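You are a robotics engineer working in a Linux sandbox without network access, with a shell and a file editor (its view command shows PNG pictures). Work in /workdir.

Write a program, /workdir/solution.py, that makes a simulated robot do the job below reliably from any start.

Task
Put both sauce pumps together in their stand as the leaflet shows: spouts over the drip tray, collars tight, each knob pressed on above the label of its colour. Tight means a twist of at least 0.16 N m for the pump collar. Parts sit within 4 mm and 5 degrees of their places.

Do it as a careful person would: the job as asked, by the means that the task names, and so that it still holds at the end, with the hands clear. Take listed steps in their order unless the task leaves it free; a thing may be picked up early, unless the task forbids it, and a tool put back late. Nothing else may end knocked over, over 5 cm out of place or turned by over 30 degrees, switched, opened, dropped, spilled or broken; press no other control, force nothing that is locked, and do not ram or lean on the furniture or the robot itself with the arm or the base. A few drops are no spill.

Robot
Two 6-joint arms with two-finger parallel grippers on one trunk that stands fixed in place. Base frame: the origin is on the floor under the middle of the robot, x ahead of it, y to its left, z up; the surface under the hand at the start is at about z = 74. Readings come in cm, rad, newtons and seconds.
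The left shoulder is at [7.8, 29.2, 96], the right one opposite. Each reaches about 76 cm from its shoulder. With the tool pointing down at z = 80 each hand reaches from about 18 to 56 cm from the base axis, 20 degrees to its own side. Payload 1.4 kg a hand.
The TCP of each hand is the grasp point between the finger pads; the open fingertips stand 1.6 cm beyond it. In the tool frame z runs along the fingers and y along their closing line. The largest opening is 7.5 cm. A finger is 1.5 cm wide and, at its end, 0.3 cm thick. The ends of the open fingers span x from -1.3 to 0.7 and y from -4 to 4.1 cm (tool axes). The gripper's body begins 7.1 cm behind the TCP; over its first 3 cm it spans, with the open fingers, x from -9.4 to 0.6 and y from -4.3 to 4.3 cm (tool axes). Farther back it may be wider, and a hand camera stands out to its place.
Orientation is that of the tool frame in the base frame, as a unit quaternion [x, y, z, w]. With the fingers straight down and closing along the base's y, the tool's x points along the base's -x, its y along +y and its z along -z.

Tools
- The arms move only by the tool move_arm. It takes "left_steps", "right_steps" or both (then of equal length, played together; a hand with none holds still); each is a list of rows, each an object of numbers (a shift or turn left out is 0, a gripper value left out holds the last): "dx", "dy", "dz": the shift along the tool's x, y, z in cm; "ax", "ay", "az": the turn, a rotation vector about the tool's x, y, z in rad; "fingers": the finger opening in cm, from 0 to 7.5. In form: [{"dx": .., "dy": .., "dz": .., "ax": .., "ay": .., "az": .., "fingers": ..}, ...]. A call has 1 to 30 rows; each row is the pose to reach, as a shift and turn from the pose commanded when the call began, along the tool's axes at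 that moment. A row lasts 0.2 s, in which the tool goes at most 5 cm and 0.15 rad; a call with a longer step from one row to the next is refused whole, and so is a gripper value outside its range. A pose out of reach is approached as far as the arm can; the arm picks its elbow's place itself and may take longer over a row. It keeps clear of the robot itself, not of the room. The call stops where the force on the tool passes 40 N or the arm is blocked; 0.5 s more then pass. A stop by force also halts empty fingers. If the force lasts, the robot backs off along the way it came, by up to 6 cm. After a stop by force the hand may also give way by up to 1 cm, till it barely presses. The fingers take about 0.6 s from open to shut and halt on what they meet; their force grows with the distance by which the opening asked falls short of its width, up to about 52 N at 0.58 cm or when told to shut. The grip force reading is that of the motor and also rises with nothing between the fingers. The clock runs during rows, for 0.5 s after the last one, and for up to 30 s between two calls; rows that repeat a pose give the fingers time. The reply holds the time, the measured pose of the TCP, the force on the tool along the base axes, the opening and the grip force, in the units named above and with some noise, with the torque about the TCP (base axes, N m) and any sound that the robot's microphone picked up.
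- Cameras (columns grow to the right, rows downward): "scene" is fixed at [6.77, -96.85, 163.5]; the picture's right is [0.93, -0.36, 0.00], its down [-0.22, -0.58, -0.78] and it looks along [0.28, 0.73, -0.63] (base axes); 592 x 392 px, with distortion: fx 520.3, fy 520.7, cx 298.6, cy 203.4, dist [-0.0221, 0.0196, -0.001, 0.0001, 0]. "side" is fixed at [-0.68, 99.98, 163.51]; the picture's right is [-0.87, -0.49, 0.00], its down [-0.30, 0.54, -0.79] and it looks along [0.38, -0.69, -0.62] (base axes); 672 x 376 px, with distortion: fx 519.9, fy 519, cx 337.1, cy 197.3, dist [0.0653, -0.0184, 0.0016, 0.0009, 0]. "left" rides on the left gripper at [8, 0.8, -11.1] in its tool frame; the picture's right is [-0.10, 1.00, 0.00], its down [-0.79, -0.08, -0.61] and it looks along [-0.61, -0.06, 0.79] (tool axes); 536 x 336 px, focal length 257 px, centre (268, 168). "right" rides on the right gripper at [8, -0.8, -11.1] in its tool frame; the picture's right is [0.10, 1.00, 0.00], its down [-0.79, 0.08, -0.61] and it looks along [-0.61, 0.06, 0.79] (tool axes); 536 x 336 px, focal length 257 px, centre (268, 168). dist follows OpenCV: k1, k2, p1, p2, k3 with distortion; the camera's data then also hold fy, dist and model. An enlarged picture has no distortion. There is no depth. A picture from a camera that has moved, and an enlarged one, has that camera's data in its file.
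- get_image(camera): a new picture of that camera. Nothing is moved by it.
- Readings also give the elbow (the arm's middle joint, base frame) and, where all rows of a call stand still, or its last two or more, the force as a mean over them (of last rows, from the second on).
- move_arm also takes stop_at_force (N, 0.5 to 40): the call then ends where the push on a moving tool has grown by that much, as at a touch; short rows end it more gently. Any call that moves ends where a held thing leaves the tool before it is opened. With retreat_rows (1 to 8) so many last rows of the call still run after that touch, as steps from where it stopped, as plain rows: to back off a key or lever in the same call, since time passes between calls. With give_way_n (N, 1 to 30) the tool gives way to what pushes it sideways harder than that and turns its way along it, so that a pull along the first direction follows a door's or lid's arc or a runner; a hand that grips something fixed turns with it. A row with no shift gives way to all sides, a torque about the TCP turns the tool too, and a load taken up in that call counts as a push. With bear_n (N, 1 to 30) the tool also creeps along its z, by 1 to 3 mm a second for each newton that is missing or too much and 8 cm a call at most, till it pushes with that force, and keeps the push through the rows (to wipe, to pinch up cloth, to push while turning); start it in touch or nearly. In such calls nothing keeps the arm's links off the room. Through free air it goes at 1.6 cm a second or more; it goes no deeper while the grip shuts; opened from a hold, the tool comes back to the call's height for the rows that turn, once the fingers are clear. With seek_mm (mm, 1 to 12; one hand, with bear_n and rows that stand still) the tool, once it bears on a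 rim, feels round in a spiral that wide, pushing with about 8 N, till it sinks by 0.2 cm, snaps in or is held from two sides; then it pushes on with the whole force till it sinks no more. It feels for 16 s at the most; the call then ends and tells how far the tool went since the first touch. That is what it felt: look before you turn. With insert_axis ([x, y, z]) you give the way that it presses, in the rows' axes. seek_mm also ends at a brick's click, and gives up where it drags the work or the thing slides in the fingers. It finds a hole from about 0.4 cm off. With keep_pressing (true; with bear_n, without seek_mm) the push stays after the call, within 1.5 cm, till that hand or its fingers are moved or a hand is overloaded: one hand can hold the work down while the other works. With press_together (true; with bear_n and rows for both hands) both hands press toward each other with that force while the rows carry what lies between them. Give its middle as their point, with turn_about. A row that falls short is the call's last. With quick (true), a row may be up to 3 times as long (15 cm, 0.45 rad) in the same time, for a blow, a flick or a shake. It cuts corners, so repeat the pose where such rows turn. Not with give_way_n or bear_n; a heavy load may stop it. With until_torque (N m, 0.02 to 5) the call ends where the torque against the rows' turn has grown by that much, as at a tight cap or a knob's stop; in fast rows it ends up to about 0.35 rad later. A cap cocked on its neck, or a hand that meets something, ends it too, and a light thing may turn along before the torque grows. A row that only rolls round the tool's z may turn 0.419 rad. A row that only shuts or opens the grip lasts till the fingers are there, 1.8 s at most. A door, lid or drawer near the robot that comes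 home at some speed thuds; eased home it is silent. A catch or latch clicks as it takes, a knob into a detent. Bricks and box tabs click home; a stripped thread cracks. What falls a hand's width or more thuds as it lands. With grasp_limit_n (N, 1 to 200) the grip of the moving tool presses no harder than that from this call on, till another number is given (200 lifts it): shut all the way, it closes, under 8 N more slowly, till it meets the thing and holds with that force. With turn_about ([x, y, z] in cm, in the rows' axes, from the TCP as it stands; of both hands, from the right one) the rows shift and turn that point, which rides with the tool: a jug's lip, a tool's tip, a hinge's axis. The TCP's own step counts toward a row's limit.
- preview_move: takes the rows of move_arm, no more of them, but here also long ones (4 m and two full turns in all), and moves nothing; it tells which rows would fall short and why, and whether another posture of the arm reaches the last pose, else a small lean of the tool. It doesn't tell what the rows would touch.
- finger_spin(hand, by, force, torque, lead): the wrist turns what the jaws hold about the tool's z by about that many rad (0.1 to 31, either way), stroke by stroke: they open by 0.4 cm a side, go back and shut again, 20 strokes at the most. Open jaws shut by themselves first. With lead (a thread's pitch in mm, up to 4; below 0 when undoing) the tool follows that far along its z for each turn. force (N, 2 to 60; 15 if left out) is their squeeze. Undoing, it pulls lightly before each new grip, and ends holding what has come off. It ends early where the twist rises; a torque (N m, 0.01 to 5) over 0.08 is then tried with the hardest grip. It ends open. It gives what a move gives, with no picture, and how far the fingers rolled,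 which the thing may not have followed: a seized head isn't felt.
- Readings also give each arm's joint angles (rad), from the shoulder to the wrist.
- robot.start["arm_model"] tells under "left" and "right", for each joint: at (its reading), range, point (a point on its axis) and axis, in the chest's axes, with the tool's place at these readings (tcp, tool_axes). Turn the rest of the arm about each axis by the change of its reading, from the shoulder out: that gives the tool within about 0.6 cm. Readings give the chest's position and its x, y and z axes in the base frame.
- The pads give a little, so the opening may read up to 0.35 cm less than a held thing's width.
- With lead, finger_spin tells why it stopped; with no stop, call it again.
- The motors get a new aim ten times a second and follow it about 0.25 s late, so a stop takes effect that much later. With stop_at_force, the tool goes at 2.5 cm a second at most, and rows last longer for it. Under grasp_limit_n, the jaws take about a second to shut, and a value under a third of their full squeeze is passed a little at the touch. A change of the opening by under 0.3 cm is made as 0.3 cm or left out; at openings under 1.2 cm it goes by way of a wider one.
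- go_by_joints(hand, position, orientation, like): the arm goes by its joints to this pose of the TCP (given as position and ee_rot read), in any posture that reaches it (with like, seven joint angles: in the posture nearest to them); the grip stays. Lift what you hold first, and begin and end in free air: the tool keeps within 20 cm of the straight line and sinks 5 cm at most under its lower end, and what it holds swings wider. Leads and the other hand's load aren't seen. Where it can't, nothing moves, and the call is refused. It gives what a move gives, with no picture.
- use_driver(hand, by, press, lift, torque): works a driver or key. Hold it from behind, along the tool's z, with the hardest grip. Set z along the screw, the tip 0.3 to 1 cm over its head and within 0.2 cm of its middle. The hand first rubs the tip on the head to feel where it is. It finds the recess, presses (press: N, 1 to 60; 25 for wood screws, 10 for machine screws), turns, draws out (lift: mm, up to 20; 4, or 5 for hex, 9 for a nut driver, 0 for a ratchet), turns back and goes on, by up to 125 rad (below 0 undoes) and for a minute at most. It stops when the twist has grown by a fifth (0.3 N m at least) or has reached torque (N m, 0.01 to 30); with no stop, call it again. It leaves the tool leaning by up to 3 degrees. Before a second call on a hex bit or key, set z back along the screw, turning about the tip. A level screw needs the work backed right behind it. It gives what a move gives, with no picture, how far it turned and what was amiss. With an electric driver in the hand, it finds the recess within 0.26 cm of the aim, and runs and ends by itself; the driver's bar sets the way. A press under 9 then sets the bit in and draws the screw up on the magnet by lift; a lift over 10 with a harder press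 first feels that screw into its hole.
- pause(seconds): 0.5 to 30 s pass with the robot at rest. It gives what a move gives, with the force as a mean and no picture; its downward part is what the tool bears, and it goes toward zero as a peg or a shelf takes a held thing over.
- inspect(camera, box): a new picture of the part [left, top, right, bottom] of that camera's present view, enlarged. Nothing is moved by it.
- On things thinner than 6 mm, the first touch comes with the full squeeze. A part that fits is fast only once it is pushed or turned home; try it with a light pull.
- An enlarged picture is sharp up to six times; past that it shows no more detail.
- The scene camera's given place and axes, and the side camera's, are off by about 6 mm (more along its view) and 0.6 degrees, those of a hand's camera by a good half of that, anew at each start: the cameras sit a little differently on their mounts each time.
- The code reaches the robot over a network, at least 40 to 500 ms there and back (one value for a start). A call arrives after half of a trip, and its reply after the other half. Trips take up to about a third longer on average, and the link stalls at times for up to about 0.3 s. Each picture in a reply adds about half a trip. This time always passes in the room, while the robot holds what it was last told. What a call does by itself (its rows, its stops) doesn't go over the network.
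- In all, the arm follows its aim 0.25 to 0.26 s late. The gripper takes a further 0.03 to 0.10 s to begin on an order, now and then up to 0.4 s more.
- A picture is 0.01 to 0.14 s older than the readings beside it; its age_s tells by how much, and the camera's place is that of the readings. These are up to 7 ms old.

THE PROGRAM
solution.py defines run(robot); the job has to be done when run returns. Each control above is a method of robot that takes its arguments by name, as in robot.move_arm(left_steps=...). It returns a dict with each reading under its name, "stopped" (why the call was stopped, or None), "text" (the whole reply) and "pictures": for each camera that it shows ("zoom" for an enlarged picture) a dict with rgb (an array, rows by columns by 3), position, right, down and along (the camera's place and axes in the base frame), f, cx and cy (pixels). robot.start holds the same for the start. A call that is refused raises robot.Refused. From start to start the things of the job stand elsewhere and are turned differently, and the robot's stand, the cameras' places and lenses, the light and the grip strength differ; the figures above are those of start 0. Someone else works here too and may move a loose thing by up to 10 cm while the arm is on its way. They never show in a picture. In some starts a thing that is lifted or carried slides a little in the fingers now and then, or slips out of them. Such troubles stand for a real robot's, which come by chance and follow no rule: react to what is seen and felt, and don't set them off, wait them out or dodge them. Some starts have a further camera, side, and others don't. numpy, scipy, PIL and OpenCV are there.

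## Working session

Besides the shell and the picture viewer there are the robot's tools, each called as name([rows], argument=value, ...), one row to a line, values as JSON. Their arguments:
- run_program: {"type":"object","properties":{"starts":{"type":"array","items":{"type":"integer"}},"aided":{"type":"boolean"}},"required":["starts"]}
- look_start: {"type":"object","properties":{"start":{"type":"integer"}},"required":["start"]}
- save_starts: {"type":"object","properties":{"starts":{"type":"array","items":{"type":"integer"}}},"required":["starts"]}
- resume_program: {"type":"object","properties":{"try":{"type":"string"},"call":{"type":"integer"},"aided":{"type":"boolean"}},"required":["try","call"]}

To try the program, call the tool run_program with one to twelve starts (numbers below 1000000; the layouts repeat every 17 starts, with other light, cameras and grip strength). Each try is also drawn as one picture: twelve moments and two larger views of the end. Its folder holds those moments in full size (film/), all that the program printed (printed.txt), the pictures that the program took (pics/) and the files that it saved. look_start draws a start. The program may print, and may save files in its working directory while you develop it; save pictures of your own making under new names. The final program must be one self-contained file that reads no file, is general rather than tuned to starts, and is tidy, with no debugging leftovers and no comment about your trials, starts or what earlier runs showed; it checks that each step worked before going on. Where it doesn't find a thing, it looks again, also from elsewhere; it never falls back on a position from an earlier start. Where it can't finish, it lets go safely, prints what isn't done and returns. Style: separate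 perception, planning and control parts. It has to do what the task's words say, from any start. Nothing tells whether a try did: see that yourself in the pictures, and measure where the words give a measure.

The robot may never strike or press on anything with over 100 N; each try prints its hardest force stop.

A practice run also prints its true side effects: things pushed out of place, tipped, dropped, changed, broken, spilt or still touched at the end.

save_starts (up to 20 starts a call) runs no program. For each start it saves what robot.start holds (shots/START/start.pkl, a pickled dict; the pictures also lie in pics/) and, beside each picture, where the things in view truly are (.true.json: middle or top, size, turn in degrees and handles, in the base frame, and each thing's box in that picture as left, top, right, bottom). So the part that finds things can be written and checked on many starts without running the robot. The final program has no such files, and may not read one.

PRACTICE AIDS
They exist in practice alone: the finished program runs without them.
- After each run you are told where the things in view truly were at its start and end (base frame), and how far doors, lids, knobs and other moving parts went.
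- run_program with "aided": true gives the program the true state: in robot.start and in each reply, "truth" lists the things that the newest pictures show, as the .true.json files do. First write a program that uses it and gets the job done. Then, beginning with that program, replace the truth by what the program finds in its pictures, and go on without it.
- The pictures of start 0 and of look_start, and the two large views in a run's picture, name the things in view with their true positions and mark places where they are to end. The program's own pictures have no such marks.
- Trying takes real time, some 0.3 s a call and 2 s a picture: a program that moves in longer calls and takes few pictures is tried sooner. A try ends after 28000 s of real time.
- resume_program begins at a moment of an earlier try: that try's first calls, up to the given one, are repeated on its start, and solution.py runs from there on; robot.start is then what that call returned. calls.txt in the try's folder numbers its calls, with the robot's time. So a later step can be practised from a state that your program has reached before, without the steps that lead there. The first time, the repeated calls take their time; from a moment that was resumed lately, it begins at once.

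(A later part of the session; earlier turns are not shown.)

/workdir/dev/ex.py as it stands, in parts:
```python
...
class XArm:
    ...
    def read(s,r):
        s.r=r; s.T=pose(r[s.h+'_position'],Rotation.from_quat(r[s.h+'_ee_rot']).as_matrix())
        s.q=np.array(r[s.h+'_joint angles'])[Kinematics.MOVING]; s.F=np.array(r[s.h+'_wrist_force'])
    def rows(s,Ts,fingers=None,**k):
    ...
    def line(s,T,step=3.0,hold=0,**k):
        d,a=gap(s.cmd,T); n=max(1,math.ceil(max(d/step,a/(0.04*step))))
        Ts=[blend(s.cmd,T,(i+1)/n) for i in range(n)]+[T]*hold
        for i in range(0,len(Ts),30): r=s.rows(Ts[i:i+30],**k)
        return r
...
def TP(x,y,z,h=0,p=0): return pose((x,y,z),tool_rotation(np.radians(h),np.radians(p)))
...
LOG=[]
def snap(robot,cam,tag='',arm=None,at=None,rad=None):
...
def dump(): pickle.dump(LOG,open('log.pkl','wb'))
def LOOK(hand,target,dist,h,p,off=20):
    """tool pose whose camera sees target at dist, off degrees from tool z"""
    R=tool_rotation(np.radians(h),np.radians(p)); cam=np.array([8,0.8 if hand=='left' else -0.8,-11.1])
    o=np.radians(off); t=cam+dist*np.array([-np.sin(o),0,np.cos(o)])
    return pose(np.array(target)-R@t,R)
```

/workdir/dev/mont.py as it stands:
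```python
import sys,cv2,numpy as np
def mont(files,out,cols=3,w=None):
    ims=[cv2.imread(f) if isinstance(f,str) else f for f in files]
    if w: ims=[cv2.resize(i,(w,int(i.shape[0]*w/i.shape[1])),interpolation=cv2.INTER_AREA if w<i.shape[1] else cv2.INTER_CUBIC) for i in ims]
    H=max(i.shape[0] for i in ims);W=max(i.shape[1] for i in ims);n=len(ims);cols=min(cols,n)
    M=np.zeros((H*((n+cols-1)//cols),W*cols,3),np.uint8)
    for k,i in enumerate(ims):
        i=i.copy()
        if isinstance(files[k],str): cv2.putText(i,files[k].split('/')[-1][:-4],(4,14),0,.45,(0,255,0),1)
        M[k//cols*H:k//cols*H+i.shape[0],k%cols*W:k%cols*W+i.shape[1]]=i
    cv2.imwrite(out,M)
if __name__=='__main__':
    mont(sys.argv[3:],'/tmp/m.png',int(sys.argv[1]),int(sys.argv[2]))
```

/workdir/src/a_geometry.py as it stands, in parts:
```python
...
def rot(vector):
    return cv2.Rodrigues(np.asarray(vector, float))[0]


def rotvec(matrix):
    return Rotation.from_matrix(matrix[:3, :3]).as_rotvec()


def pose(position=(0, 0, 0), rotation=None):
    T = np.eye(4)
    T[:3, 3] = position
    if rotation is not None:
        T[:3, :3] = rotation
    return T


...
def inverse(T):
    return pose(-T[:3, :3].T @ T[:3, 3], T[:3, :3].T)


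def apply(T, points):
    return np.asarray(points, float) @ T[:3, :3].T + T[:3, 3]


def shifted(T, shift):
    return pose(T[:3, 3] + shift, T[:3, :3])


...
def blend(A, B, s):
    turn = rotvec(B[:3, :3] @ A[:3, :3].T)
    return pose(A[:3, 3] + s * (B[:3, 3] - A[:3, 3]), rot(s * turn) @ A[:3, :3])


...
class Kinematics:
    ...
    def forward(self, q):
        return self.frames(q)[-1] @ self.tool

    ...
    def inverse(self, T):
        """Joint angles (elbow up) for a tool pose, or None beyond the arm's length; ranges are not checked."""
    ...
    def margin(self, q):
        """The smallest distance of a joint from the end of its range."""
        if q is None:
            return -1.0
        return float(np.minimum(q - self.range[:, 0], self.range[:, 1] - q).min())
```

View /tmp/m.png

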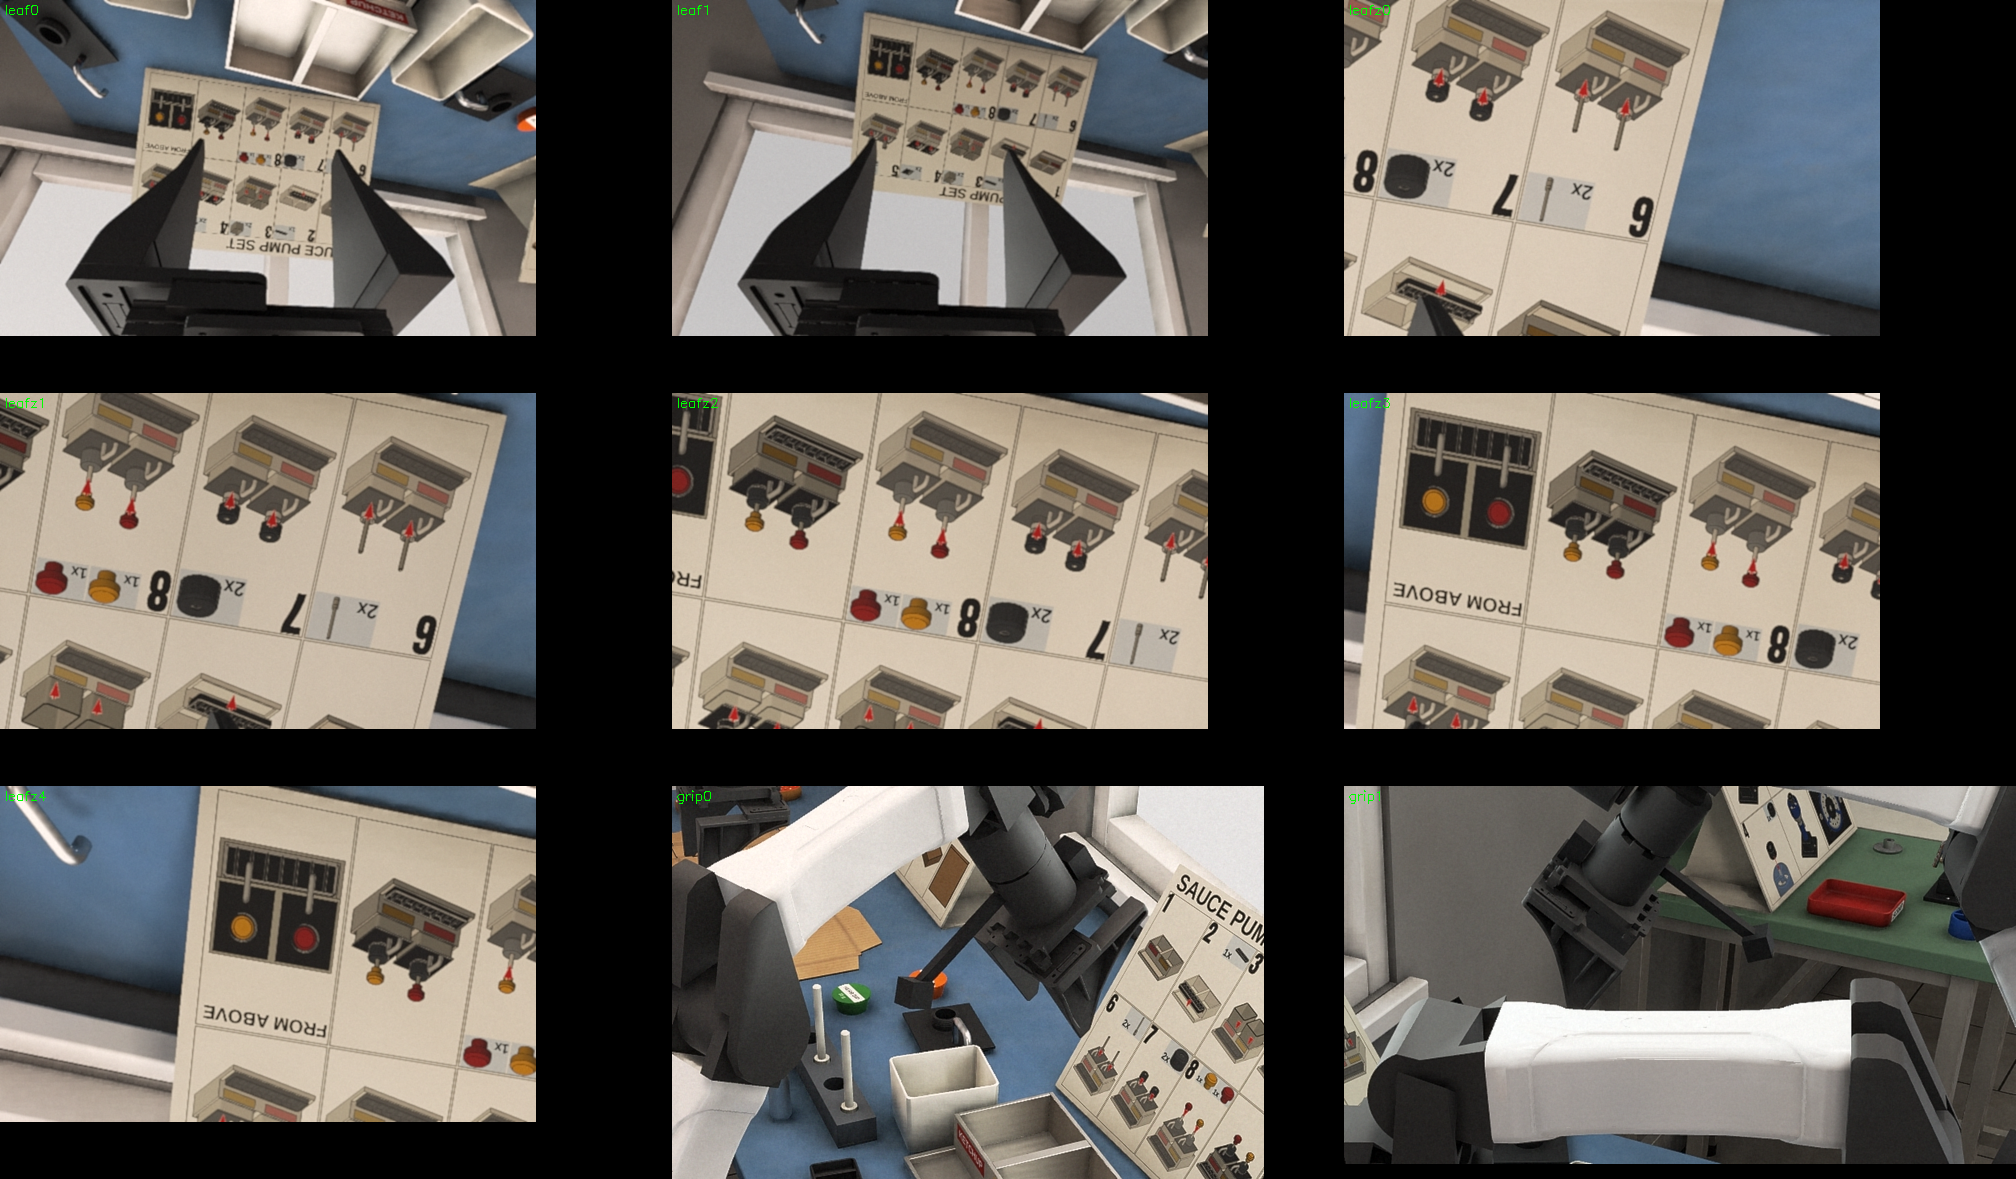

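```bash
cd /workdir; sed -i "s#mont(sys.argv\[3:\],'/tmp/m.png'#import os; os.system('rm -f /tmp/m.png'); mont([f for f in sys.argv[3:] if os.path.exists(f)],'/tmp/m.png'#" dev/mont.py; d=$(ls -d runs/*|tail -1); python3 dev/mont.py 3 0 $d/{collar,knob,jar,stand,tray,lid,barrel,plunger}*.png
```

```text
(no output)
```

View /tmp/m.png

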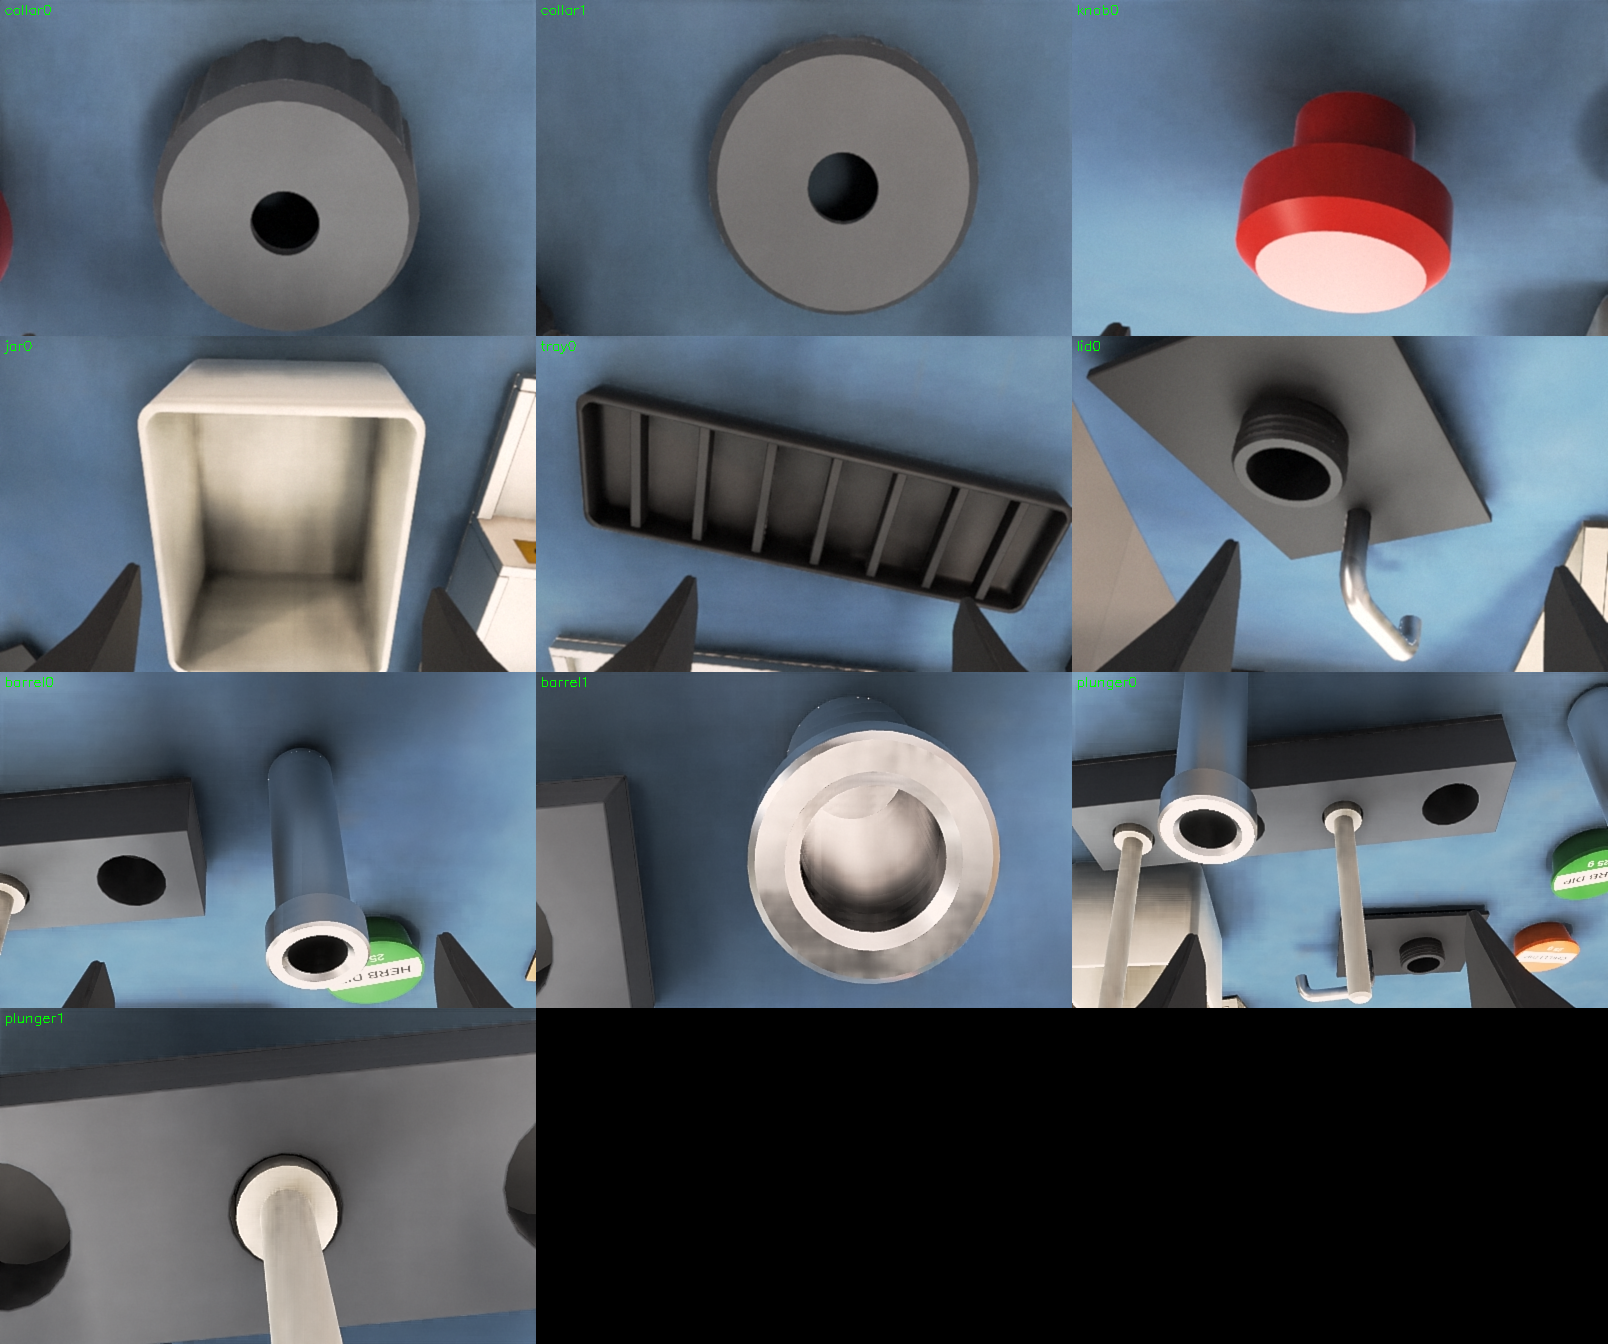

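```bash
cd /workdir; cat > solution.py <<'EOF'
import sys; sys.path.insert(0,'/workdir/dev')
from ex import *
def run(robot):
    np.set_printoptions(precision=1)
    A=XArm(robot,'right')
    T=TP(55,-15,95,15,35)
    A.line(T)
    q0=A.K.inverse(A.cmd)
    lag=lambda:(q0-A.q)*1000
    print('lag',lag())
    for s in (2,4,8,16):
        A.read(robot.pause(seconds=s)); print('pause',s,lag(),10*(A.T[:3,3]-T[:3,3]))
    A.line(shifted(T,[0,0,5]));A.line(T); print('again',lag())
    for i in range(3):
        A.rows([T]*20); print('still rows',lag())
    # dither in roll only
    A.line(shifted(T,[0,0,5]));A.line(T); print('again',lag())
    for i in range(3):
        A.rows([A.K.forward(q0+np.array([0,0,0,0,0,.03])*(-1)**k) for k in range(10)]+[T]); print('roll dither',lag())
    # decaying dither all joints
    amp=np.array([12,22,22,20,14,12])/1000
    rng=np.random.default_rng(0)
    for per,n,a0,a1 in ((1,14,1.6,.3),(2,24,1.4,.3),(1,28,1.2,.5),(1,12,1.0,.8)):
      for i in range(4):
        A.line(shifted(T,rng.uniform(-2,2,3)))
        A.rows([A.K.forward(q0+amp*(-1)**(k//per)*(a0+(a1-a0)*k/n)) for k in range(n)]+[T]); print('dither',per,n,lag(),10*(A.T[:3,3]-T[:3,3]))
    # repeatability
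    for n in (3,8,20):
      for i in range(3):
        A.line(shifted(T,[0,0,4]))
        A.rows([shifted(T,[0,0,4*(1-(k+1)/n)]) for k in range(n)]); print('descent',n,lag(),10*(A.T[:3,3]-T[:3,3]))
    print((A.K.inverse(shifted(T,[0,0,4]))-q0)*1000)
EOF
```

```text
(no output)
```

run_program(starts=[0])

```text
start 0: the program crashed; ended at 64 s after 17 calls; force stops 0; side effects: none; picture: runs/007_start0/film.png
truly, at the start (base frame, cm): sauce jar middle [51.1, 17.2, 78.0], turned -96.0 degrees; pump lid middle [58.8, 34.0, 76.8], turned -5.0 degrees; pump barrel middle [38.3, 44.0, 79.0], turned -165.0 degrees; pump plunger middle [40.5, 31.2, 81.1], turned -90.0 degrees; sauce jar middle [50.1, -18.0, 78.0], turned -85.0 degrees; pump lid middle [69.8, -31.9, 76.8], turned 120.0 degrees; pump barrel middle [33.7, 26.4, 79.0], turned -94.0 degrees; pump plunger middle [40.5, 20.2, 81.1], turned -90.0 degrees; drip tray middle [35.2, 4.0, 74.9], turned -96.0 degrees; pump collar middle [39.3, -21.9, 75.4], turned 99.0 degrees; red pump knob middle [40.6, -28.7, 75.5], turned -77.0 degrees; pump collar middle [34.8, -14.4, 75.4], turned 107.0 degrees; yellow pump knob middle [32.8, -31.2, 75.5], turned -146.0 degrees
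truly, at the end (base frame, cm): sauce jar middle [51.1, 17.2, 78.0], turned -96.0 degrees; pump lid middle [58.8, 34.0, 76.8], turned -5.0 degrees; pump barrel middle [38.3, 44.0, 79.0], turned -165.0 degrees; pump plunger middle [40.5, 31.2, 81.1], turned -90.0 degrees; sauce jar middle [50.1, -18.0, 78.0], turned -85.0 degrees; pump lid middle [69.8, -31.9, 76.8], turned 120.0 degrees; pump barrel middle [33.7, 26.4, 79.0], turned -94.0 degrees; pump plunger middle [40.5, 20.2, 81.1], turned -90.0 degrees; drip tray middle [35.2, 4.0, 74.9], turned -96.0 degrees; pump collar middle [39.3, -21.9, 75.4], turned 99.0 degrees; red pump knob middle [40.6, -28.7, 75.5], turned -77.0 degrees; pump collar middle [34.8, -14.4, 75.4], turned 107.0 degrees; yellow pump knob middle [32.8, -31.2, 75.5], turned -146.0 degrees; sauce pump leaflet middle [78.7, -0.2, 87.3], turned -84.0 degrees
lag [ -3.2   7.7  -3.1 -21.7  -3.2  -7.3]
pause 2 [ -3.2   7.7  -3.1 -19.7  -3.2  -7.3] [-5.1 -0.2  0.8]
pause 4 [ -3.2   3.7   1.9 -19.7  -3.2  -7.3] [-4.   0.1  1.1]
pause 8 [ -2.2   3.7   3.9 -19.7  -3.2  -7.3] [-3.6 -0.3  1.5]
pause 16 [ -2.2   1.7   6.9 -19.7  -3.2  -7.3] [-2.7 -0.3  1.6]
again [ -2.2 -10.3  19.9 -23.7  -3.2  -7.3]
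still rows [ -2.2 -10.3  19.9 -23.7  -3.2  -5.3]
still rows [ -2.2 -10.3  17.9 -23.7  -3.2  -5.3]
still rows [ -2.2 -10.3  17.9 -23.7  -3.2  -5.3]
again [ -2.2 -10.3  19.9 -10.7  -3.2  -5.3]
roll dither [ -2.2 -10.3   3.9  -3.7  -1.2   4.7]
roll dither [ -0.2 -10.3  -1.1   1.3   1.8   4.7]
roll dither [-2.2 -8.3 -1.1  1.3  0.8  2.7]
Traceback (most recent call last):
  File "solution.py", line 26, in run
    A.rows([A.K.forward(q0+amp*(-1)**(k//per)*(a0+(a1-a0)*k/n)) for k in range(n)]+[T]); print('dither',per,n,lag(),10*(A.T[:3,3]-T[:3,3]))
    ~~~~~~^^^^^^^^^^^^^^^^^^^^^^^^^^^^^^^^^^^^^^^^^^^^^^^^^^^^^^^^^^^^^^^^^^^^^^^^^^^^^
  File "/workdir/dev/ex.py", line 19, in rows
    r=s.robot.move_arm(**{s.h+'_steps':rows},**k); s.read(r); s.cmd=Ts[-1].copy()
Refused: row 2 steps farther than a row can; nothing moved
```

```bash
cd /workdir; d=$(ls -d runs/*|tail -1); head -12 $d/printed.txt | cut -c1-420
```

```text
lag [ -3.2   7.7  -3.1 -21.7  -3.2  -7.3]
pause 2 [ -3.2   7.7  -3.1 -19.7  -3.2  -7.3] [-5.1 -0.2  0.8]
pause 4 [ -3.2   3.7   1.9 -19.7  -3.2  -7.3] [-4.   0.1  1.1]
pause 8 [ -2.2   3.7   3.9 -19.7  -3.2  -7.3] [-3.6 -0.3  1.5]
pause 16 [ -2.2   1.7   6.9 -19.7  -3.2  -7.3] [-2.7 -0.3  1.6]
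again [ -2.2 -10.3  19.9 -23.7  -3.2  -7.3]
still rows [ -2.2 -10.3  19.9 -23.7  -3.2  -5.3]
still rows [ -2.2 -10.3  17.9 -23.7  -3.2  -5.3]
still rows [ -2.2 -10.3  17.9 -23.7  -3.2  -5.3]
again [ -2.2 -10.3  19.9 -10.7  -3.2  -5.3]
roll dither [ -2.2 -10.3   3.9  -3.7  -1.2   4.7]
roll dither [ -0.2 -10.3  -1.1   1.3   1.8   4.7]
```

```bash
cd /workdir; cat > solution.py <<'EOF'
import sys; sys.path.insert(0,'/workdir/dev')
from ex import *
def run(robot):
    np.set_printoptions(precision=0)
    A=XArm(robot,'right')
    T=TP(55,-15,95,15,35)
    A.line(T)
    q0=A.K.inverse(A.cmd)
    lag=lambda:f"{(q0-A.q)*1000} {np.round(10*(A.T[:3,3]-T[:3,3]),1).tolist()}"
    for j,a in ((5,.002),(5,.01),(5,.02),(5,.04),(4,.02),(0,.01),(3,.025),(1,.025)):
        A.line(shifted(T,[-3,2,5]));A.line(T); print('again',lag())
        e=np.zeros(6); e[j]=a
        for i in range(2):
            A.rows([A.K.forward(q0+e*(-1)**k) for k in range(14)]+[T]); print('  dither',j,a,lag())
    amp=np.array([8,18,18,18,12,12])/1000*np.array([1,1,1,-1,1,1])
    rng=np.random.default_rng(0)
    for per,n,a0,a1 in ((1,14,1.5,.3),(2,24,1.4,.3),(1,28,1.2,.5)):
      for i in range(4):
        A.line(shifted(T,rng.uniform(-2,2,3)))
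        A.line(T)
        A.rows([A.K.forward(q0+amp*(-1)**(k//per)*(a0+(a1-a0)*k/n)) for k in range(n)]+[T]); print('dither',per,n,lag())
    for n in (3,8,20):
      for i in range(3):
        A.line(shifted(T,[0,0,4]))
        A.rows([shifted(T,[0,0,4*(1-(k+1)/n)]) for k in range(n)]); print('descent',n,lag())
    print((A.K.inverse(shifted(T,[0,0,4]))-q0)*1000)
EOF
```

```text
(no output)
```

run_program(starts=[0])

```text
start 0: the program ran to its end; ended at 207 s after 87 calls; force stops 0; side effects: none; picture: runs/008_start0/film.png
truly, at the start (base frame, cm): sauce jar middle [51.1, 17.2, 78.0], turned -96.0 degrees; pump lid middle [58.8, 34.0, 76.8], turned -5.0 degrees; pump barrel middle [38.3, 44.0, 79.0], turned -165.0 degrees; pump plunger middle [40.5, 31.2, 81.1], turned -90.0 degrees; sauce jar middle [50.1, -18.0, 78.0], turned -85.0 degrees; pump lid middle [69.8, -31.9, 76.8], turned 120.0 degrees; pump barrel middle [33.7, 26.4, 79.0], turned -94.0 degrees; pump plunger middle [40.5, 20.2, 81.1], turned -90.0 degrees; drip tray middle [35.2, 4.0, 74.9], turned -96.0 degrees; pump collar middle [39.3, -21.9, 75.4], turned 99.0 degrees; red pump knob middle [40.6, -28.7, 75.5], turned -77.0 degrees; pump collar middle [34.8, -14.4, 75.4], turned 107.0 degrees; yellow pump knob middle [32.8, -31.2, 75.5], turned -146.0 degrees
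truly, at the end (base frame, cm): sauce jar middle [51.1, 17.2, 78.0], turned -96.0 degrees; pump lid middle [58.8, 34.0, 76.8], turned -5.0 degrees; pump barrel middle [38.3, 44.0, 79.0], turned -165.0 degrees; pump plunger middle [40.5, 31.2, 81.1], turned -90.0 degrees; sauce jar middle [50.1, -18.0, 78.0], turned -85.0 degrees; pump lid middle [69.8, -31.9, 76.8], turned 120.0 degrees; pump barrel middle [33.7, 26.4, 79.0], turned -94.0 degrees; pump plunger middle [40.5, 20.2, 81.1], turned -90.0 degrees; drip tray middle [35.2, 4.0, 74.9], turned -96.0 degrees; pump collar middle [39.3, -21.9, 75.4], turned 99.0 degrees; red pump knob middle [40.6, -28.7, 75.5], turned -77.0 degrees; pump collar middle [34.8, -14.4, 75.4], turned 107.0 degrees; yellow pump knob middle [32.8, -31.2, 75.5], turned -146.0 degrees; sauce pump leaflet middle [78.7, -0.2, 87.3], turned -84.0 degrees
3.  8.  4. -8. -5. -5.] [-1.2, 0.7, 4.6]
again [ -5.   8.  11. -11.  -6. -11.] [-0.3, 1.9, 6.7]
  dither 5 0.01 [-2.  6.  2. -4.  2. -0.] [-1.0, 1.4, 3.4]
  dither 5 0.01 [-2.  6.  2. -3.  1.  2.] [-0.7, 1.3, 2.9]
again [-3. 15. -1. -4. -6. -5.] [-1.1, 0.4, 6.4]
  dither 5 0.02 [-2.  9. -3.  3.  1.  5.] [-0.4, 1.1, 3.8]
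  dither 5 0.02 [-2.  9. -3. -1.  1.  2.] [-0.8, 0.7, 3.5]
again [ -3.  11.   6. -10.  -5.  -9.] [-1.2, 1.2, 6.2]
  dither 5 0.04 [-2.  8. -3.  3.  1.  7.] [-0.3, 0.8, 3.7]
  dither 5 0.04 [-2.  8. -3.  3.  1.  3.] [-0.1, 0.9, 3.1]
again [ -5.   9.  20. -18. -10.  -7.] [0.0, 1.9, 9.5]
  dither 4 0.02 [-2.  9. -5.  1.  4. -4.] [-1.3, 1.7, 2.8]
  dither 4 0.02 [-2.  8. -5.  1.  4. -0.] [-1.1, 1.0, 2.0]
again [ -2.  11.  11. -15.  -3.  -5.] [-0.7, 0.0, 8.0]
  dither 0 0.01 [ 2.  8. -6.  1.  2. -0.] [-0.9, -0.9, 1.3]
  dither 0 0.01 [ 2.  8. -6.  1.  1. -0.] [-0.9, -0.8, 1.6]
again [-2. 16. -1. -6. -5. -7.] [-1.5, 0.0, 7.0]
  dither 3 0.025 [-0.  8. -1. 11.  1. -2.] [1.8, 1.0, 4.7]
  dither 3 0.025 [-3.  6. -1.  6. -1. -2.] [0.9, 1.7, 3.4]
again [ -7.  11.  11. -11.  -6.  -5.] [-0.7, 2.3, 8.2]
  dither 1 0.025 [ -5.   1. -10.   6.  -5.  -5.] [-0.9, 1.5, -2.0]
  dither 1 0.025 [-3. -1. -3.  1. -1. -5.] [-0.9, 1.4, -1.1]
dither 1 14 [ -0.   4. -19.  10.   2.  -0.] [-2.3, -0.6, -4.1]
dither 1 14 [ 4. -3. -3. -1.  2.  2.] [-0.3, -1.7, -2.5]
dither 1 14 [ 2.  1. -6.  1.  2.  2.] [-1.1, -0.9, -2.1]
dither 1 14 [ 2.  1. -5.  1.  4.  3.] [-1.0, -0.7, -1.6]
dither 2 24 [-0. -1. -3. -6.  1. -4.] [-1.8, -0.4, -1.7]
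dither 2 24 [-0.  1.  4. -8.  2.  2.] [-1.1, 0.4, 1.1]
dither 2 24 [-0. -3. -0. -1.  4.  3.] [-0.1, 0.4, -1.2]
dither 2 24 [-0. -1.  2. -8.  4. -0.] [-1.2, 0.2, -0.3]
dither 1 28 [ -0.  -1. -10.   4.   1.   2.] [-1.0, -0.4, -3.1]
dither 1 28 [-0. -3.  2. -6.  2. -2.] [-1.1, -0.2, -1.4]
dither 1 28 [-0. -1. -8.  3.  2.  2.] [-1.4, 0.0, -3.6]
dither 1 28 [-2. -3. -1. -1.  2.  2.] [-0.9, 0.8, -1.9]
descent 3 [-2. -3.  6. -8.  2.  2.] [-0.4, 0.8, 0.2]
descent 3 [ 2. -1. -3. -4.  2.  2.] [-1.7, -0.9, -2.4]
descent 3 [  2.  -3.   4. -11.   2.   2.] [-1.1, -1.0, -0.9]
descent 8 [ -0.  -3.   7. -11.   2.   2.] [-0.5, 0.1, 0.4]
descent 8 [ -0.  -3.   2. -10.   2.   2.] [-1.2, -0.4, -0.9]
descent 8 [-0. -1.  4. -8.  2.  2.] [-0.9, -0.5, -0.6]
descent 20 [ 2. -1.  4. -8.  2.  2.] [-0.7, -0.2, -0.4]
descent 20 [  2.  -1.   6. -10.   2.   2.] [-0.5, -0.9, 0.0]
descent 20 [ -0.  -3.   9. -11.   2.   2.] [-0.3, 0.2, 1.2]
[   0.    6. -168.  162.    0.    0.]
```

```bash
cd /workdir; d=$(ls -d runs/*|tail -1); head -24 $d/printed.txt | cut -c1-420
```

```text
again [ -5.  13.   6. -11.  -6.  -5.] [-1.6, 1.5, 7.0]
  dither 5 0.002 [ -3.  11.   6. -11.  -6.  -5.] [-1.7, 0.8, 5.6]
  dither 5 0.002 [-3.  8.  4. -8. -5. -5.] [-1.2, 0.7, 4.6]
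again [ -5.   8.  11. -11.  -6. -11.] [-0.3, 1.9, 6.7]
  dither 5 0.01 [-2.  6.  2. -4.  2. -0.] [-1.0, 1.4, 3.4]
  dither 5 0.01 [-2.  6.  2. -3.  1.  2.] [-0.7, 1.3, 2.9]
again [-3. 15. -1. -4. -6. -5.] [-1.1, 0.4, 6.4]
  dither 5 0.02 [-2.  9. -3.  3.  1.  5.] [-0.4, 1.1, 3.8]
  dither 5 0.02 [-2.  9. -3. -1.  1.  2.] [-0.8, 0.7, 3.5]
again [ -3.  11.   6. -10.  -5.  -9.] [-1.2, 1.2, 6.2]
  dither 5 0.04 [-2.  8. -3.  3.  1.  7.] [-0.3, 0.8, 3.7]
  dither 5 0.04 [-2.  8. -3.  3.  1.  3.] [-0.1, 0.9, 3.1]
again [ -5.   9.  20. -18. -10.  -7.] [0.0, 1.9, 9.5]
  dither 4 0.02 [-2.  9. -5.  1.  4. -4.] [-1.3, 1.7, 2.8]
  dither 4 0.02 [-2.  8. -5.  1.  4. -0.] [-1.1, 1.0, 2.0]
again [ -2.  11.  11. -15.  -3.  -5.] [-0.7, 0.0, 8.0]
  dither 0 0.01 [ 2.  8. -6.  1.  2. -0.] [-0.9, -0.9, 1.3]
  dither 0 0.01 [ 2.  8. -6.  1.  1. -0.] [-0.9, -0.8, 1.6]
again [-2. 16. -1. -6. -5. -7.] [-1.5, 0.0, 7.0]
  dither 3 0.025 [-0.  8. -1. 11.  1. -2.] [1.8, 1.0, 4.7]
  dither 3 0.025 [-3.  6. -1.  6. -1. -2.] [0.9, 1.7, 3.4]
again [ -7.  11.  11. -11.  -6.  -5.] [-0.7, 2.3, 8.2]
  dither 1 0.025 [ -5.   1. -10.   6.  -5.  -5.] [-0.9, 1.5, -2.0]
  dither 1 0.025 [-3. -1. -3.  1. -1. -5.] [-0.9, 1.4, -1.1]
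```

```bash
cd /workdir; cat > solution.py <<'EOF'
import sys; sys.path.insert(0,'/workdir/dev')
from ex import *
def run(robot):
    np.set_printoptions(precision=1)
    A=XArm(robot,'right')
    rng=np.random.default_rng(0)
    base=np.array([6,12,-12,12,8,8])/1000
    def shake(Ts,amp):
        out=[A.K.forward(A.K.inverse(T)+amp*(-1)**k) for k,T in enumerate(Ts)]
        A.rows(out+[Ts[-1]])
    for name,amp in (('none',0*base),('half',base*.5),('one',base),('1.5',base*1.5),('wrist',base*[1,0,0,0,1,1.5])):
        print(name)
        for T in (TP(55,-15,95,15,35),TP(40,-25,92,0,5),TP(62,-10,97,25,50)):
            A.line(T); C=T.copy(); errs=[]
            for i in range(6):
                shake([C]*6,amp)
                e=T[:3,3]-A.T[:3,3]; w=rotvec(T[:3,:3]@A.T[:3,:3].T)
                errs.append(np.linalg.norm(e)*10)
                C=pose(C[:3,3]+.7*e,rot(.7*w)@C[:3,:3])
            C=A.cmd; dev=[]; p0=A.T[:3,3].copy()
            for i in range(5):
                shake([shifted(C,[0,0,-.4*(i+(k+1)/4)]) for k in range(4)]+[shifted(C,[0,0,-.4*(i+1)])]*2,amp)
                d=A.T[:3,3]-p0; dev.append(f'{10*math.hypot(*d[:2]):.1f}/{10*d[2]:.1f}')
            print('  ',np.array(errs),' '.join(dev))
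EOF
```

```text
(no output)
```

run_program(starts=[0])

```text
start 0: the program ran to its end; ended at 388 s after 180 calls; force stops 0; side effects: none; picture: runs/009_start0/film.png
truly, at the start (base frame, cm): sauce jar middle [51.1, 17.2, 78.0], turned -96.0 degrees; pump lid middle [58.8, 34.0, 76.8], turned -5.0 degrees; pump barrel middle [38.3, 44.0, 79.0], turned -165.0 degrees; pump plunger middle [40.5, 31.2, 81.1], turned -90.0 degrees; sauce jar middle [50.1, -18.0, 78.0], turned -85.0 degrees; pump lid middle [69.8, -31.9, 76.8], turned 120.0 degrees; pump barrel middle [33.7, 26.4, 79.0], turned -94.0 degrees; pump plunger middle [40.5, 20.2, 81.1], turned -90.0 degrees; drip tray middle [35.2, 4.0, 74.9], turned -96.0 degrees; pump collar middle [39.3, -21.9, 75.4], turned 99.0 degrees; red pump knob middle [40.6, -28.7, 75.5], turned -77.0 degrees; pump collar middle [34.8, -14.4, 75.4], turned 107.0 degrees; yellow pump knob middle [32.8, -31.2, 75.5], turned -146.0 degrees
truly, at the end (base frame, cm): sauce jar middle [51.1, 17.2, 78.0], turned -96.0 degrees; pump lid middle [58.8, 34.0, 76.8], turned -5.0 degrees; pump barrel middle [38.3, 44.0, 79.0], turned -165.0 degrees; pump plunger middle [40.5, 31.2, 81.1], turned -90.0 degrees; sauce jar middle [50.1, -18.0, 78.0], turned -85.0 degrees; pump lid middle [69.8, -31.9, 76.8], turned 120.0 degrees; pump barrel middle [33.7, 26.4, 79.0], turned -94.0 degrees; pump plunger middle [40.5, 20.2, 81.1], turned -90.0 degrees; drip tray middle [35.2, 4.0, 74.9], turned -96.0 degrees; pump collar middle [39.3, -21.9, 75.4], turned 99.0 degrees; red pump knob middle [40.6, -28.7, 75.5], turned -77.0 degrees; pump collar middle [34.8, -14.4, 75.4], turned 107.0 degrees; yellow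 pump knob middle [32.8, -31.2, 75.5], turned -146.0 degrees; sauce pump leaflet middle [78.7, -0.2, 87.3], turned -84.0 degrees
none
   [4.  1.5 3.2 1.6 1.3 1.3] 0.0/-0.3 0.7/-1.9 0.8/-5.6 1.3/-8.7 0.7/-13.7
   [5.3 1.4 1.3 1.4 1.4 1.4] 1.0/-1.1 0.7/-4.7 0.4/-7.9 1.5/-10.5 1.5/-12.9
   [6.1 4.3 2.5 2.4 1.3 1.2] 0.2/-4.6 0.2/-6.0 0.3/-10.9 0.4/-15.0 0.1/-19.9
half
   [4.  4.1 2.8 1.4 1.1 1. ] 0.7/-0.9 1.0/-6.8 0.5/-8.0 0.2/-11.9 0.4/-16.6
   [2.9 2.4 1.3 0.4 0.3 0.3] 1.4/-0.5 1.1/-4.3 1.7/-7.4 2.1/-10.5 2.1/-13.5
   [3.6 2.1 0.7 0.7 0.8 1.4] 0.3/-3.2 0.8/-7.2 0.6/-9.1 1.2/-17.5 0.9/-18.5
one
   [5.  2.4 1.3 1.3 0.4 0.2] 1.1/-5.5 0.7/-7.4 1.7/-7.9 0.9/-10.9 1.4/-16.4
   [3.6 1.3 0.7 1.  0.7 0.4] 0.2/-2.8 1.2/-5.4 0.2/-8.5 0.7/-12.6 1.6/-16.4
   [2.2 1.6 1.8 1.7 0.9 0.9] 0.8/-1.4 0.5/-7.0 0.2/-10.0 1.0/-11.4 0.7/-17.5
1.5
   [5.6 2.1 0.6 1.8 2.4 1.2] 0.8/-3.9 2.3/-5.8 1.7/-10.4 2.9/-12.0 2.2/-16.9
   [3.2 1.6 1.  0.7 1.4 1.7] 1.6/-2.4 1.3/-7.0 1.4/-11.9 1.2/-15.1 2.2/-18.2
   [0.6 2.  0.1 1.  1.8 2. ] 1.7/-5.1 1.7/-11.3 1.9/-12.0 0.7/-12.8 1.5/-20.1
wrist
   [7.4 4.6 1.2 1.2 1.2 0.7] 0.2/-2.4 0.4/-5.2 0.3/-8.1 0.9/-8.4 1.3/-12.0
   [3.8 2.9 1.3 0.4 0.8 0.9] 1.8/-1.0 1.7/-4.4 2.5/-6.9 2.2/-10.4 2.2/-13.6
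   [4.4 2.4 1.8 1.6 0.3 0.5] 0.7/-2.5 1.9/-8.7 1.2/-11.2 1.1/-14.9 0.8/-16.9
```

```bash
cd /workdir
cat > /tmp/b.py <<'EOF'
import json,numpy as np
c=json.load(open('/workdir/runs/002_start0/pics/005_zoom.json'))
def ray(u,v): return np.array(c['along'])+(u-c['cx'])/c['f']*np.array(c['right'])+(v-c['cy'])/c['f']*np.array(c['down'])
def bp(u,v,z): d=ray(u,v); p=np.array(c['position']); return np.round(p+d*(z-p[2])/d[2],2)
print(bp(452,222,74))
for z in (79,79.5,80): print(z,[bp(*p,z)[:2].tolist() for p in [(216,62),(345,32),(456,172),(314,210)]])
print(bp(238,281,74),bp(237,272,75),bp(146,118,75))
print([bp(*p,82)[:2].tolist() for p in [(266,246),(394,203),(463,276),(328,327)]])
EOF
python3 /tmp/b.py
cat > solution.py <<'EOF'
import sys; sys.path.insert(0,'/workdir/dev')
from ex import *
def run(robot):
    R=XArm(robot,'right'); L=XArm(robot,'left')
    rng=np.random.default_rng(1)
    truth=robot.start['truth']
    rack=np.mean([t['centre'] for t in truth if 'plunger' in t['name']],0)
    c=np.array([rack[0]+10,rack[1]-25,75])
    R.line(TP(25,-42,103,0,0)); L.line(TP(25,42,103,0,0))
    for cam in ('scene','side'):
        if cam in robot.start['pictures']:
            snap(robot,cam,cam+'all',None,c,28); snap(robot,cam,cam+'stand',None,c+[2,0,2],9)
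    for A,sg in ((R,-1),(L,1)):
        n=0
        while n<24:
            at=c+[rng.uniform(-10,8),sg*rng.uniform(-5,25),0]
            T=LOOK(A.h,at,rng.uniform(27,42),rng.uniform(-60,60)-sg*15,rng.uniform(-15,40),22)
            cam=apply(T,[8,0,-11.1])
            if A.K.margin(A.K.inverse(T))<0.08 or T[2,3]<93 or cam[2]<93 or T[0,3]>c[0]+10 or T[0,3]<22 or sg*T[1,3]<-8: continue
            if not all(A.K.margin(A.K.inverse(blend(A.cmd,T,s)))>.02 for s in np.linspace(0,1,12)): continue
            A.line(T,hold=2); snap(robot,A.h,f'{A.h}{n:02d}',A); n+=1
        A.line(TP(25,sg*42,103,0,0))
    LOG.append(dict(start={k:v for k,v in robot.start.items() if k!='pictures'}))
    dump()
EOF
```

```text
[64.09 -6.28 74.  ]
79 [[51.87, 14.95], [64.22, 15.14], [64.06, -6.0], [51.61, -6.24]]
79.5 [[51.6, 14.28], [63.88, 14.48], [63.72, -6.53], [51.35, -6.78]]
80 [[51.34, 13.62], [63.54, 13.82], [63.38, -7.07], [51.08, -7.31]]
[45.21 -6.61 74.  ] [45.1  -6.63 75.  ] [45.24 14.58 75.  ]
[[45.1, -11.92], [55.94, -10.86], [56.92, -19.93], [45.78, -21.23]]
```

run_program(starts=[0,4,10], aided=true)

```text
start 0: the simulator could not run this start; take another

start 4: the program ran to its end; ended at 169 s after 108 calls; force stops 0; side effects: none; picture: runs/010_start4/film.png
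truly, at the start (base frame, cm): sauce jar middle [65.5, 18.2, 78.0], turned -6.0 degrees; pump lid middle [63.8, 33.2, 76.8], turned -81.0 degrees; pump barrel middle [44.8, 51.2, 79.0], turned -70.0 degrees; pump plunger middle [45.5, 31.2, 81.1], turned -90.0 degrees; sauce jar middle [61.1, -15.4, 78.0], turned 97.0 degrees; pump lid middle [75.8, -24.8, 76.8], turned -17.0 degrees; pump barrel middle [37.4, 21.6, 79.0], turned -131.0 degrees; pump plunger middle [45.5, 20.2, 81.1], turned -90.0 degrees; drip tray middle [43.0, 0.5, 74.9], turned 96.0 degrees; pump collar middle [36.9, -18.2, 75.4], turned 72.0 degrees; red pump knob middle [55.7, -25.5, 75.5], turned -54.0 degrees; pump collar middle [47.8, -25.3, 75.4], turned -8.0 degrees; yellow pump knob middle [36.1, -25.5, 75.5], turned 85.0 degrees
truly, at the end (base frame, cm): sauce jar middle [65.5, 18.2, 78.0], turned -6.0 degrees; pump lid middle [63.8, 33.2, 76.8], turned -81.0 degrees; pump barrel middle [44.8, 51.2, 79.0], turned -70.0 degrees; pump plunger middle [45.5, 31.2, 81.1], turned -90.0 degrees; sauce jar middle [61.1, -15.4, 78.0], turned 97.0 degrees; pump lid middle [75.8, -24.8, 76.8], turned -17.0 degrees; pump barrel middle [37.4, 21.6, 79.0], turned -131.0 degrees; pump plunger middle [45.5, 20.2, 81.1], turned -90.0 degrees; drip tray middle [43.0, 0.5, 74.9], turned 96.0 degrees; pump collar middle [36.9, -18.2, 75.4], turned 72.0 degrees; red pump knob middle [55.7, -25.5, 75.5], turned -54.0 degrees; pump collar middle [47.8, -25.3, 75.4], turned -8.0 degrees; yellow pump knob middle [36.1, -25.5, 75.5], turned 85.0 degrees; herb dip pot middle [54.5, 47.5, 75.1], turned -80.0 degrees; pizza box lid flap middle [51.5, 58.9, 74.1], turned to 0.0 degrees (shut 90.0, open 0.0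); pizza box right lid wing middle [40.9, 69.7, 74.1], turned to 0.0 degrees (shut 90.0, open 0.0)
truly, parts that move: pizza box lid flap turns from 90 (shut) to 0 (open) degrees: 0 at the start, 0 to 0 on the way, 0 at the end; pizza box right lid wing turns from 90 (shut) to 0 (open) degrees: 0 at the start, 0 to 0 on the way, 0 at the end

start 10: the program ran to its end; ended at 146 s after 108 calls; force stops 0; side effects: none; picture: runs/010_start10/film.png
truly, at the start (base frame, cm): sauce jar middle [56.2, 23.2, 78.0], turned 171.0 degrees; pump lid middle [79.3, 39.1, 76.8], turned 80.0 degrees; pump barrel middle [38.5, 20.8, 79.0], turned 112.0 degrees; pump plunger middle [45.5, 36.2, 81.1], turned -90.0 degrees; sauce jar middle [63.3, -11.3, 78.0], turned -179.0 degrees; pump lid middle [69.4, -30.6, 76.8], turned 32.0 degrees; pump barrel middle [38.7, 48.9, 79.0], turned 119.0 degrees; pump plunger middle [45.5, 25.2, 81.1], turned -90.0 degrees; drip tray middle [41.4, 5.2, 74.9], turned -86.0 degrees; pump collar middle [48.6, -9.8, 75.4], turned 59.0 degrees; red pump knob middle [35.7, -9.1, 75.5], turned 157.0 degrees; pump collar middle [46.6, -18.8, 75.4], turned 103.0 degrees; yellow pump knob middle [36.9, -20.0, 75.5], turned -6.0 degrees; herb dip pot middle [54.5, 52.5, 75.1], turned -80.0 degrees
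truly, at the end (base frame, cm): sauce jar middle [56.2, 23.2, 78.0], turned 171.0 degrees; pump lid middle [79.3, 39.1, 76.8], turned 80.0 degrees; pump barrel middle [38.5, 20.8, 79.0], turned 112.0 degrees; pump plunger middle [45.5, 36.2, 81.1], turned -90.0 degrees; sauce jar middle [63.3, -11.3, 78.0], turned -179.0 degrees; pump lid middle [69.4, -30.6, 76.8], turned 32.0 degrees; pump barrel middle [38.7, 48.9, 79.0], turned 119.0 degrees; pump plunger middle [45.5, 25.2, 81.1], turned -90.0 degrees; drip tray middle [41.4, 5.2, 74.9], turned -86.0 degrees; pump collar middle [48.6, -9.8, 75.4], turned 59.0 degrees; red pump knob middle [35.7, -9.1, 75.5], turned 157.0 degrees; pump collar middle [46.6, -18.8, 75.4], turned 103.0 degrees; yellow pump knob middle [36.9, -20.0, 75.5], turned -6.0 degrees; herb dip pot middle [54.5, 52.5, 75.1], turned -80.0 degrees; pizza box lid flap middle [51.5, 63.9, 74.1], turned to 0.0 degrees (shut 90.0, open 0.0)
truly, parts that move: pizza box lid flap turns from 90 (shut) to 0 (open) degrees: 0 at the start, 0 to 0 on the way, 0 at the end
```

```bash
cd /workdir; d=runs/010_start4; python3 dev/mont.py 3 0 $d/scenestand.png runs/010_start10/scenestand.png $d/sideall.png $d/right0[0-2].png $d/left0[0-2].png
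```

```text
(no output)
```

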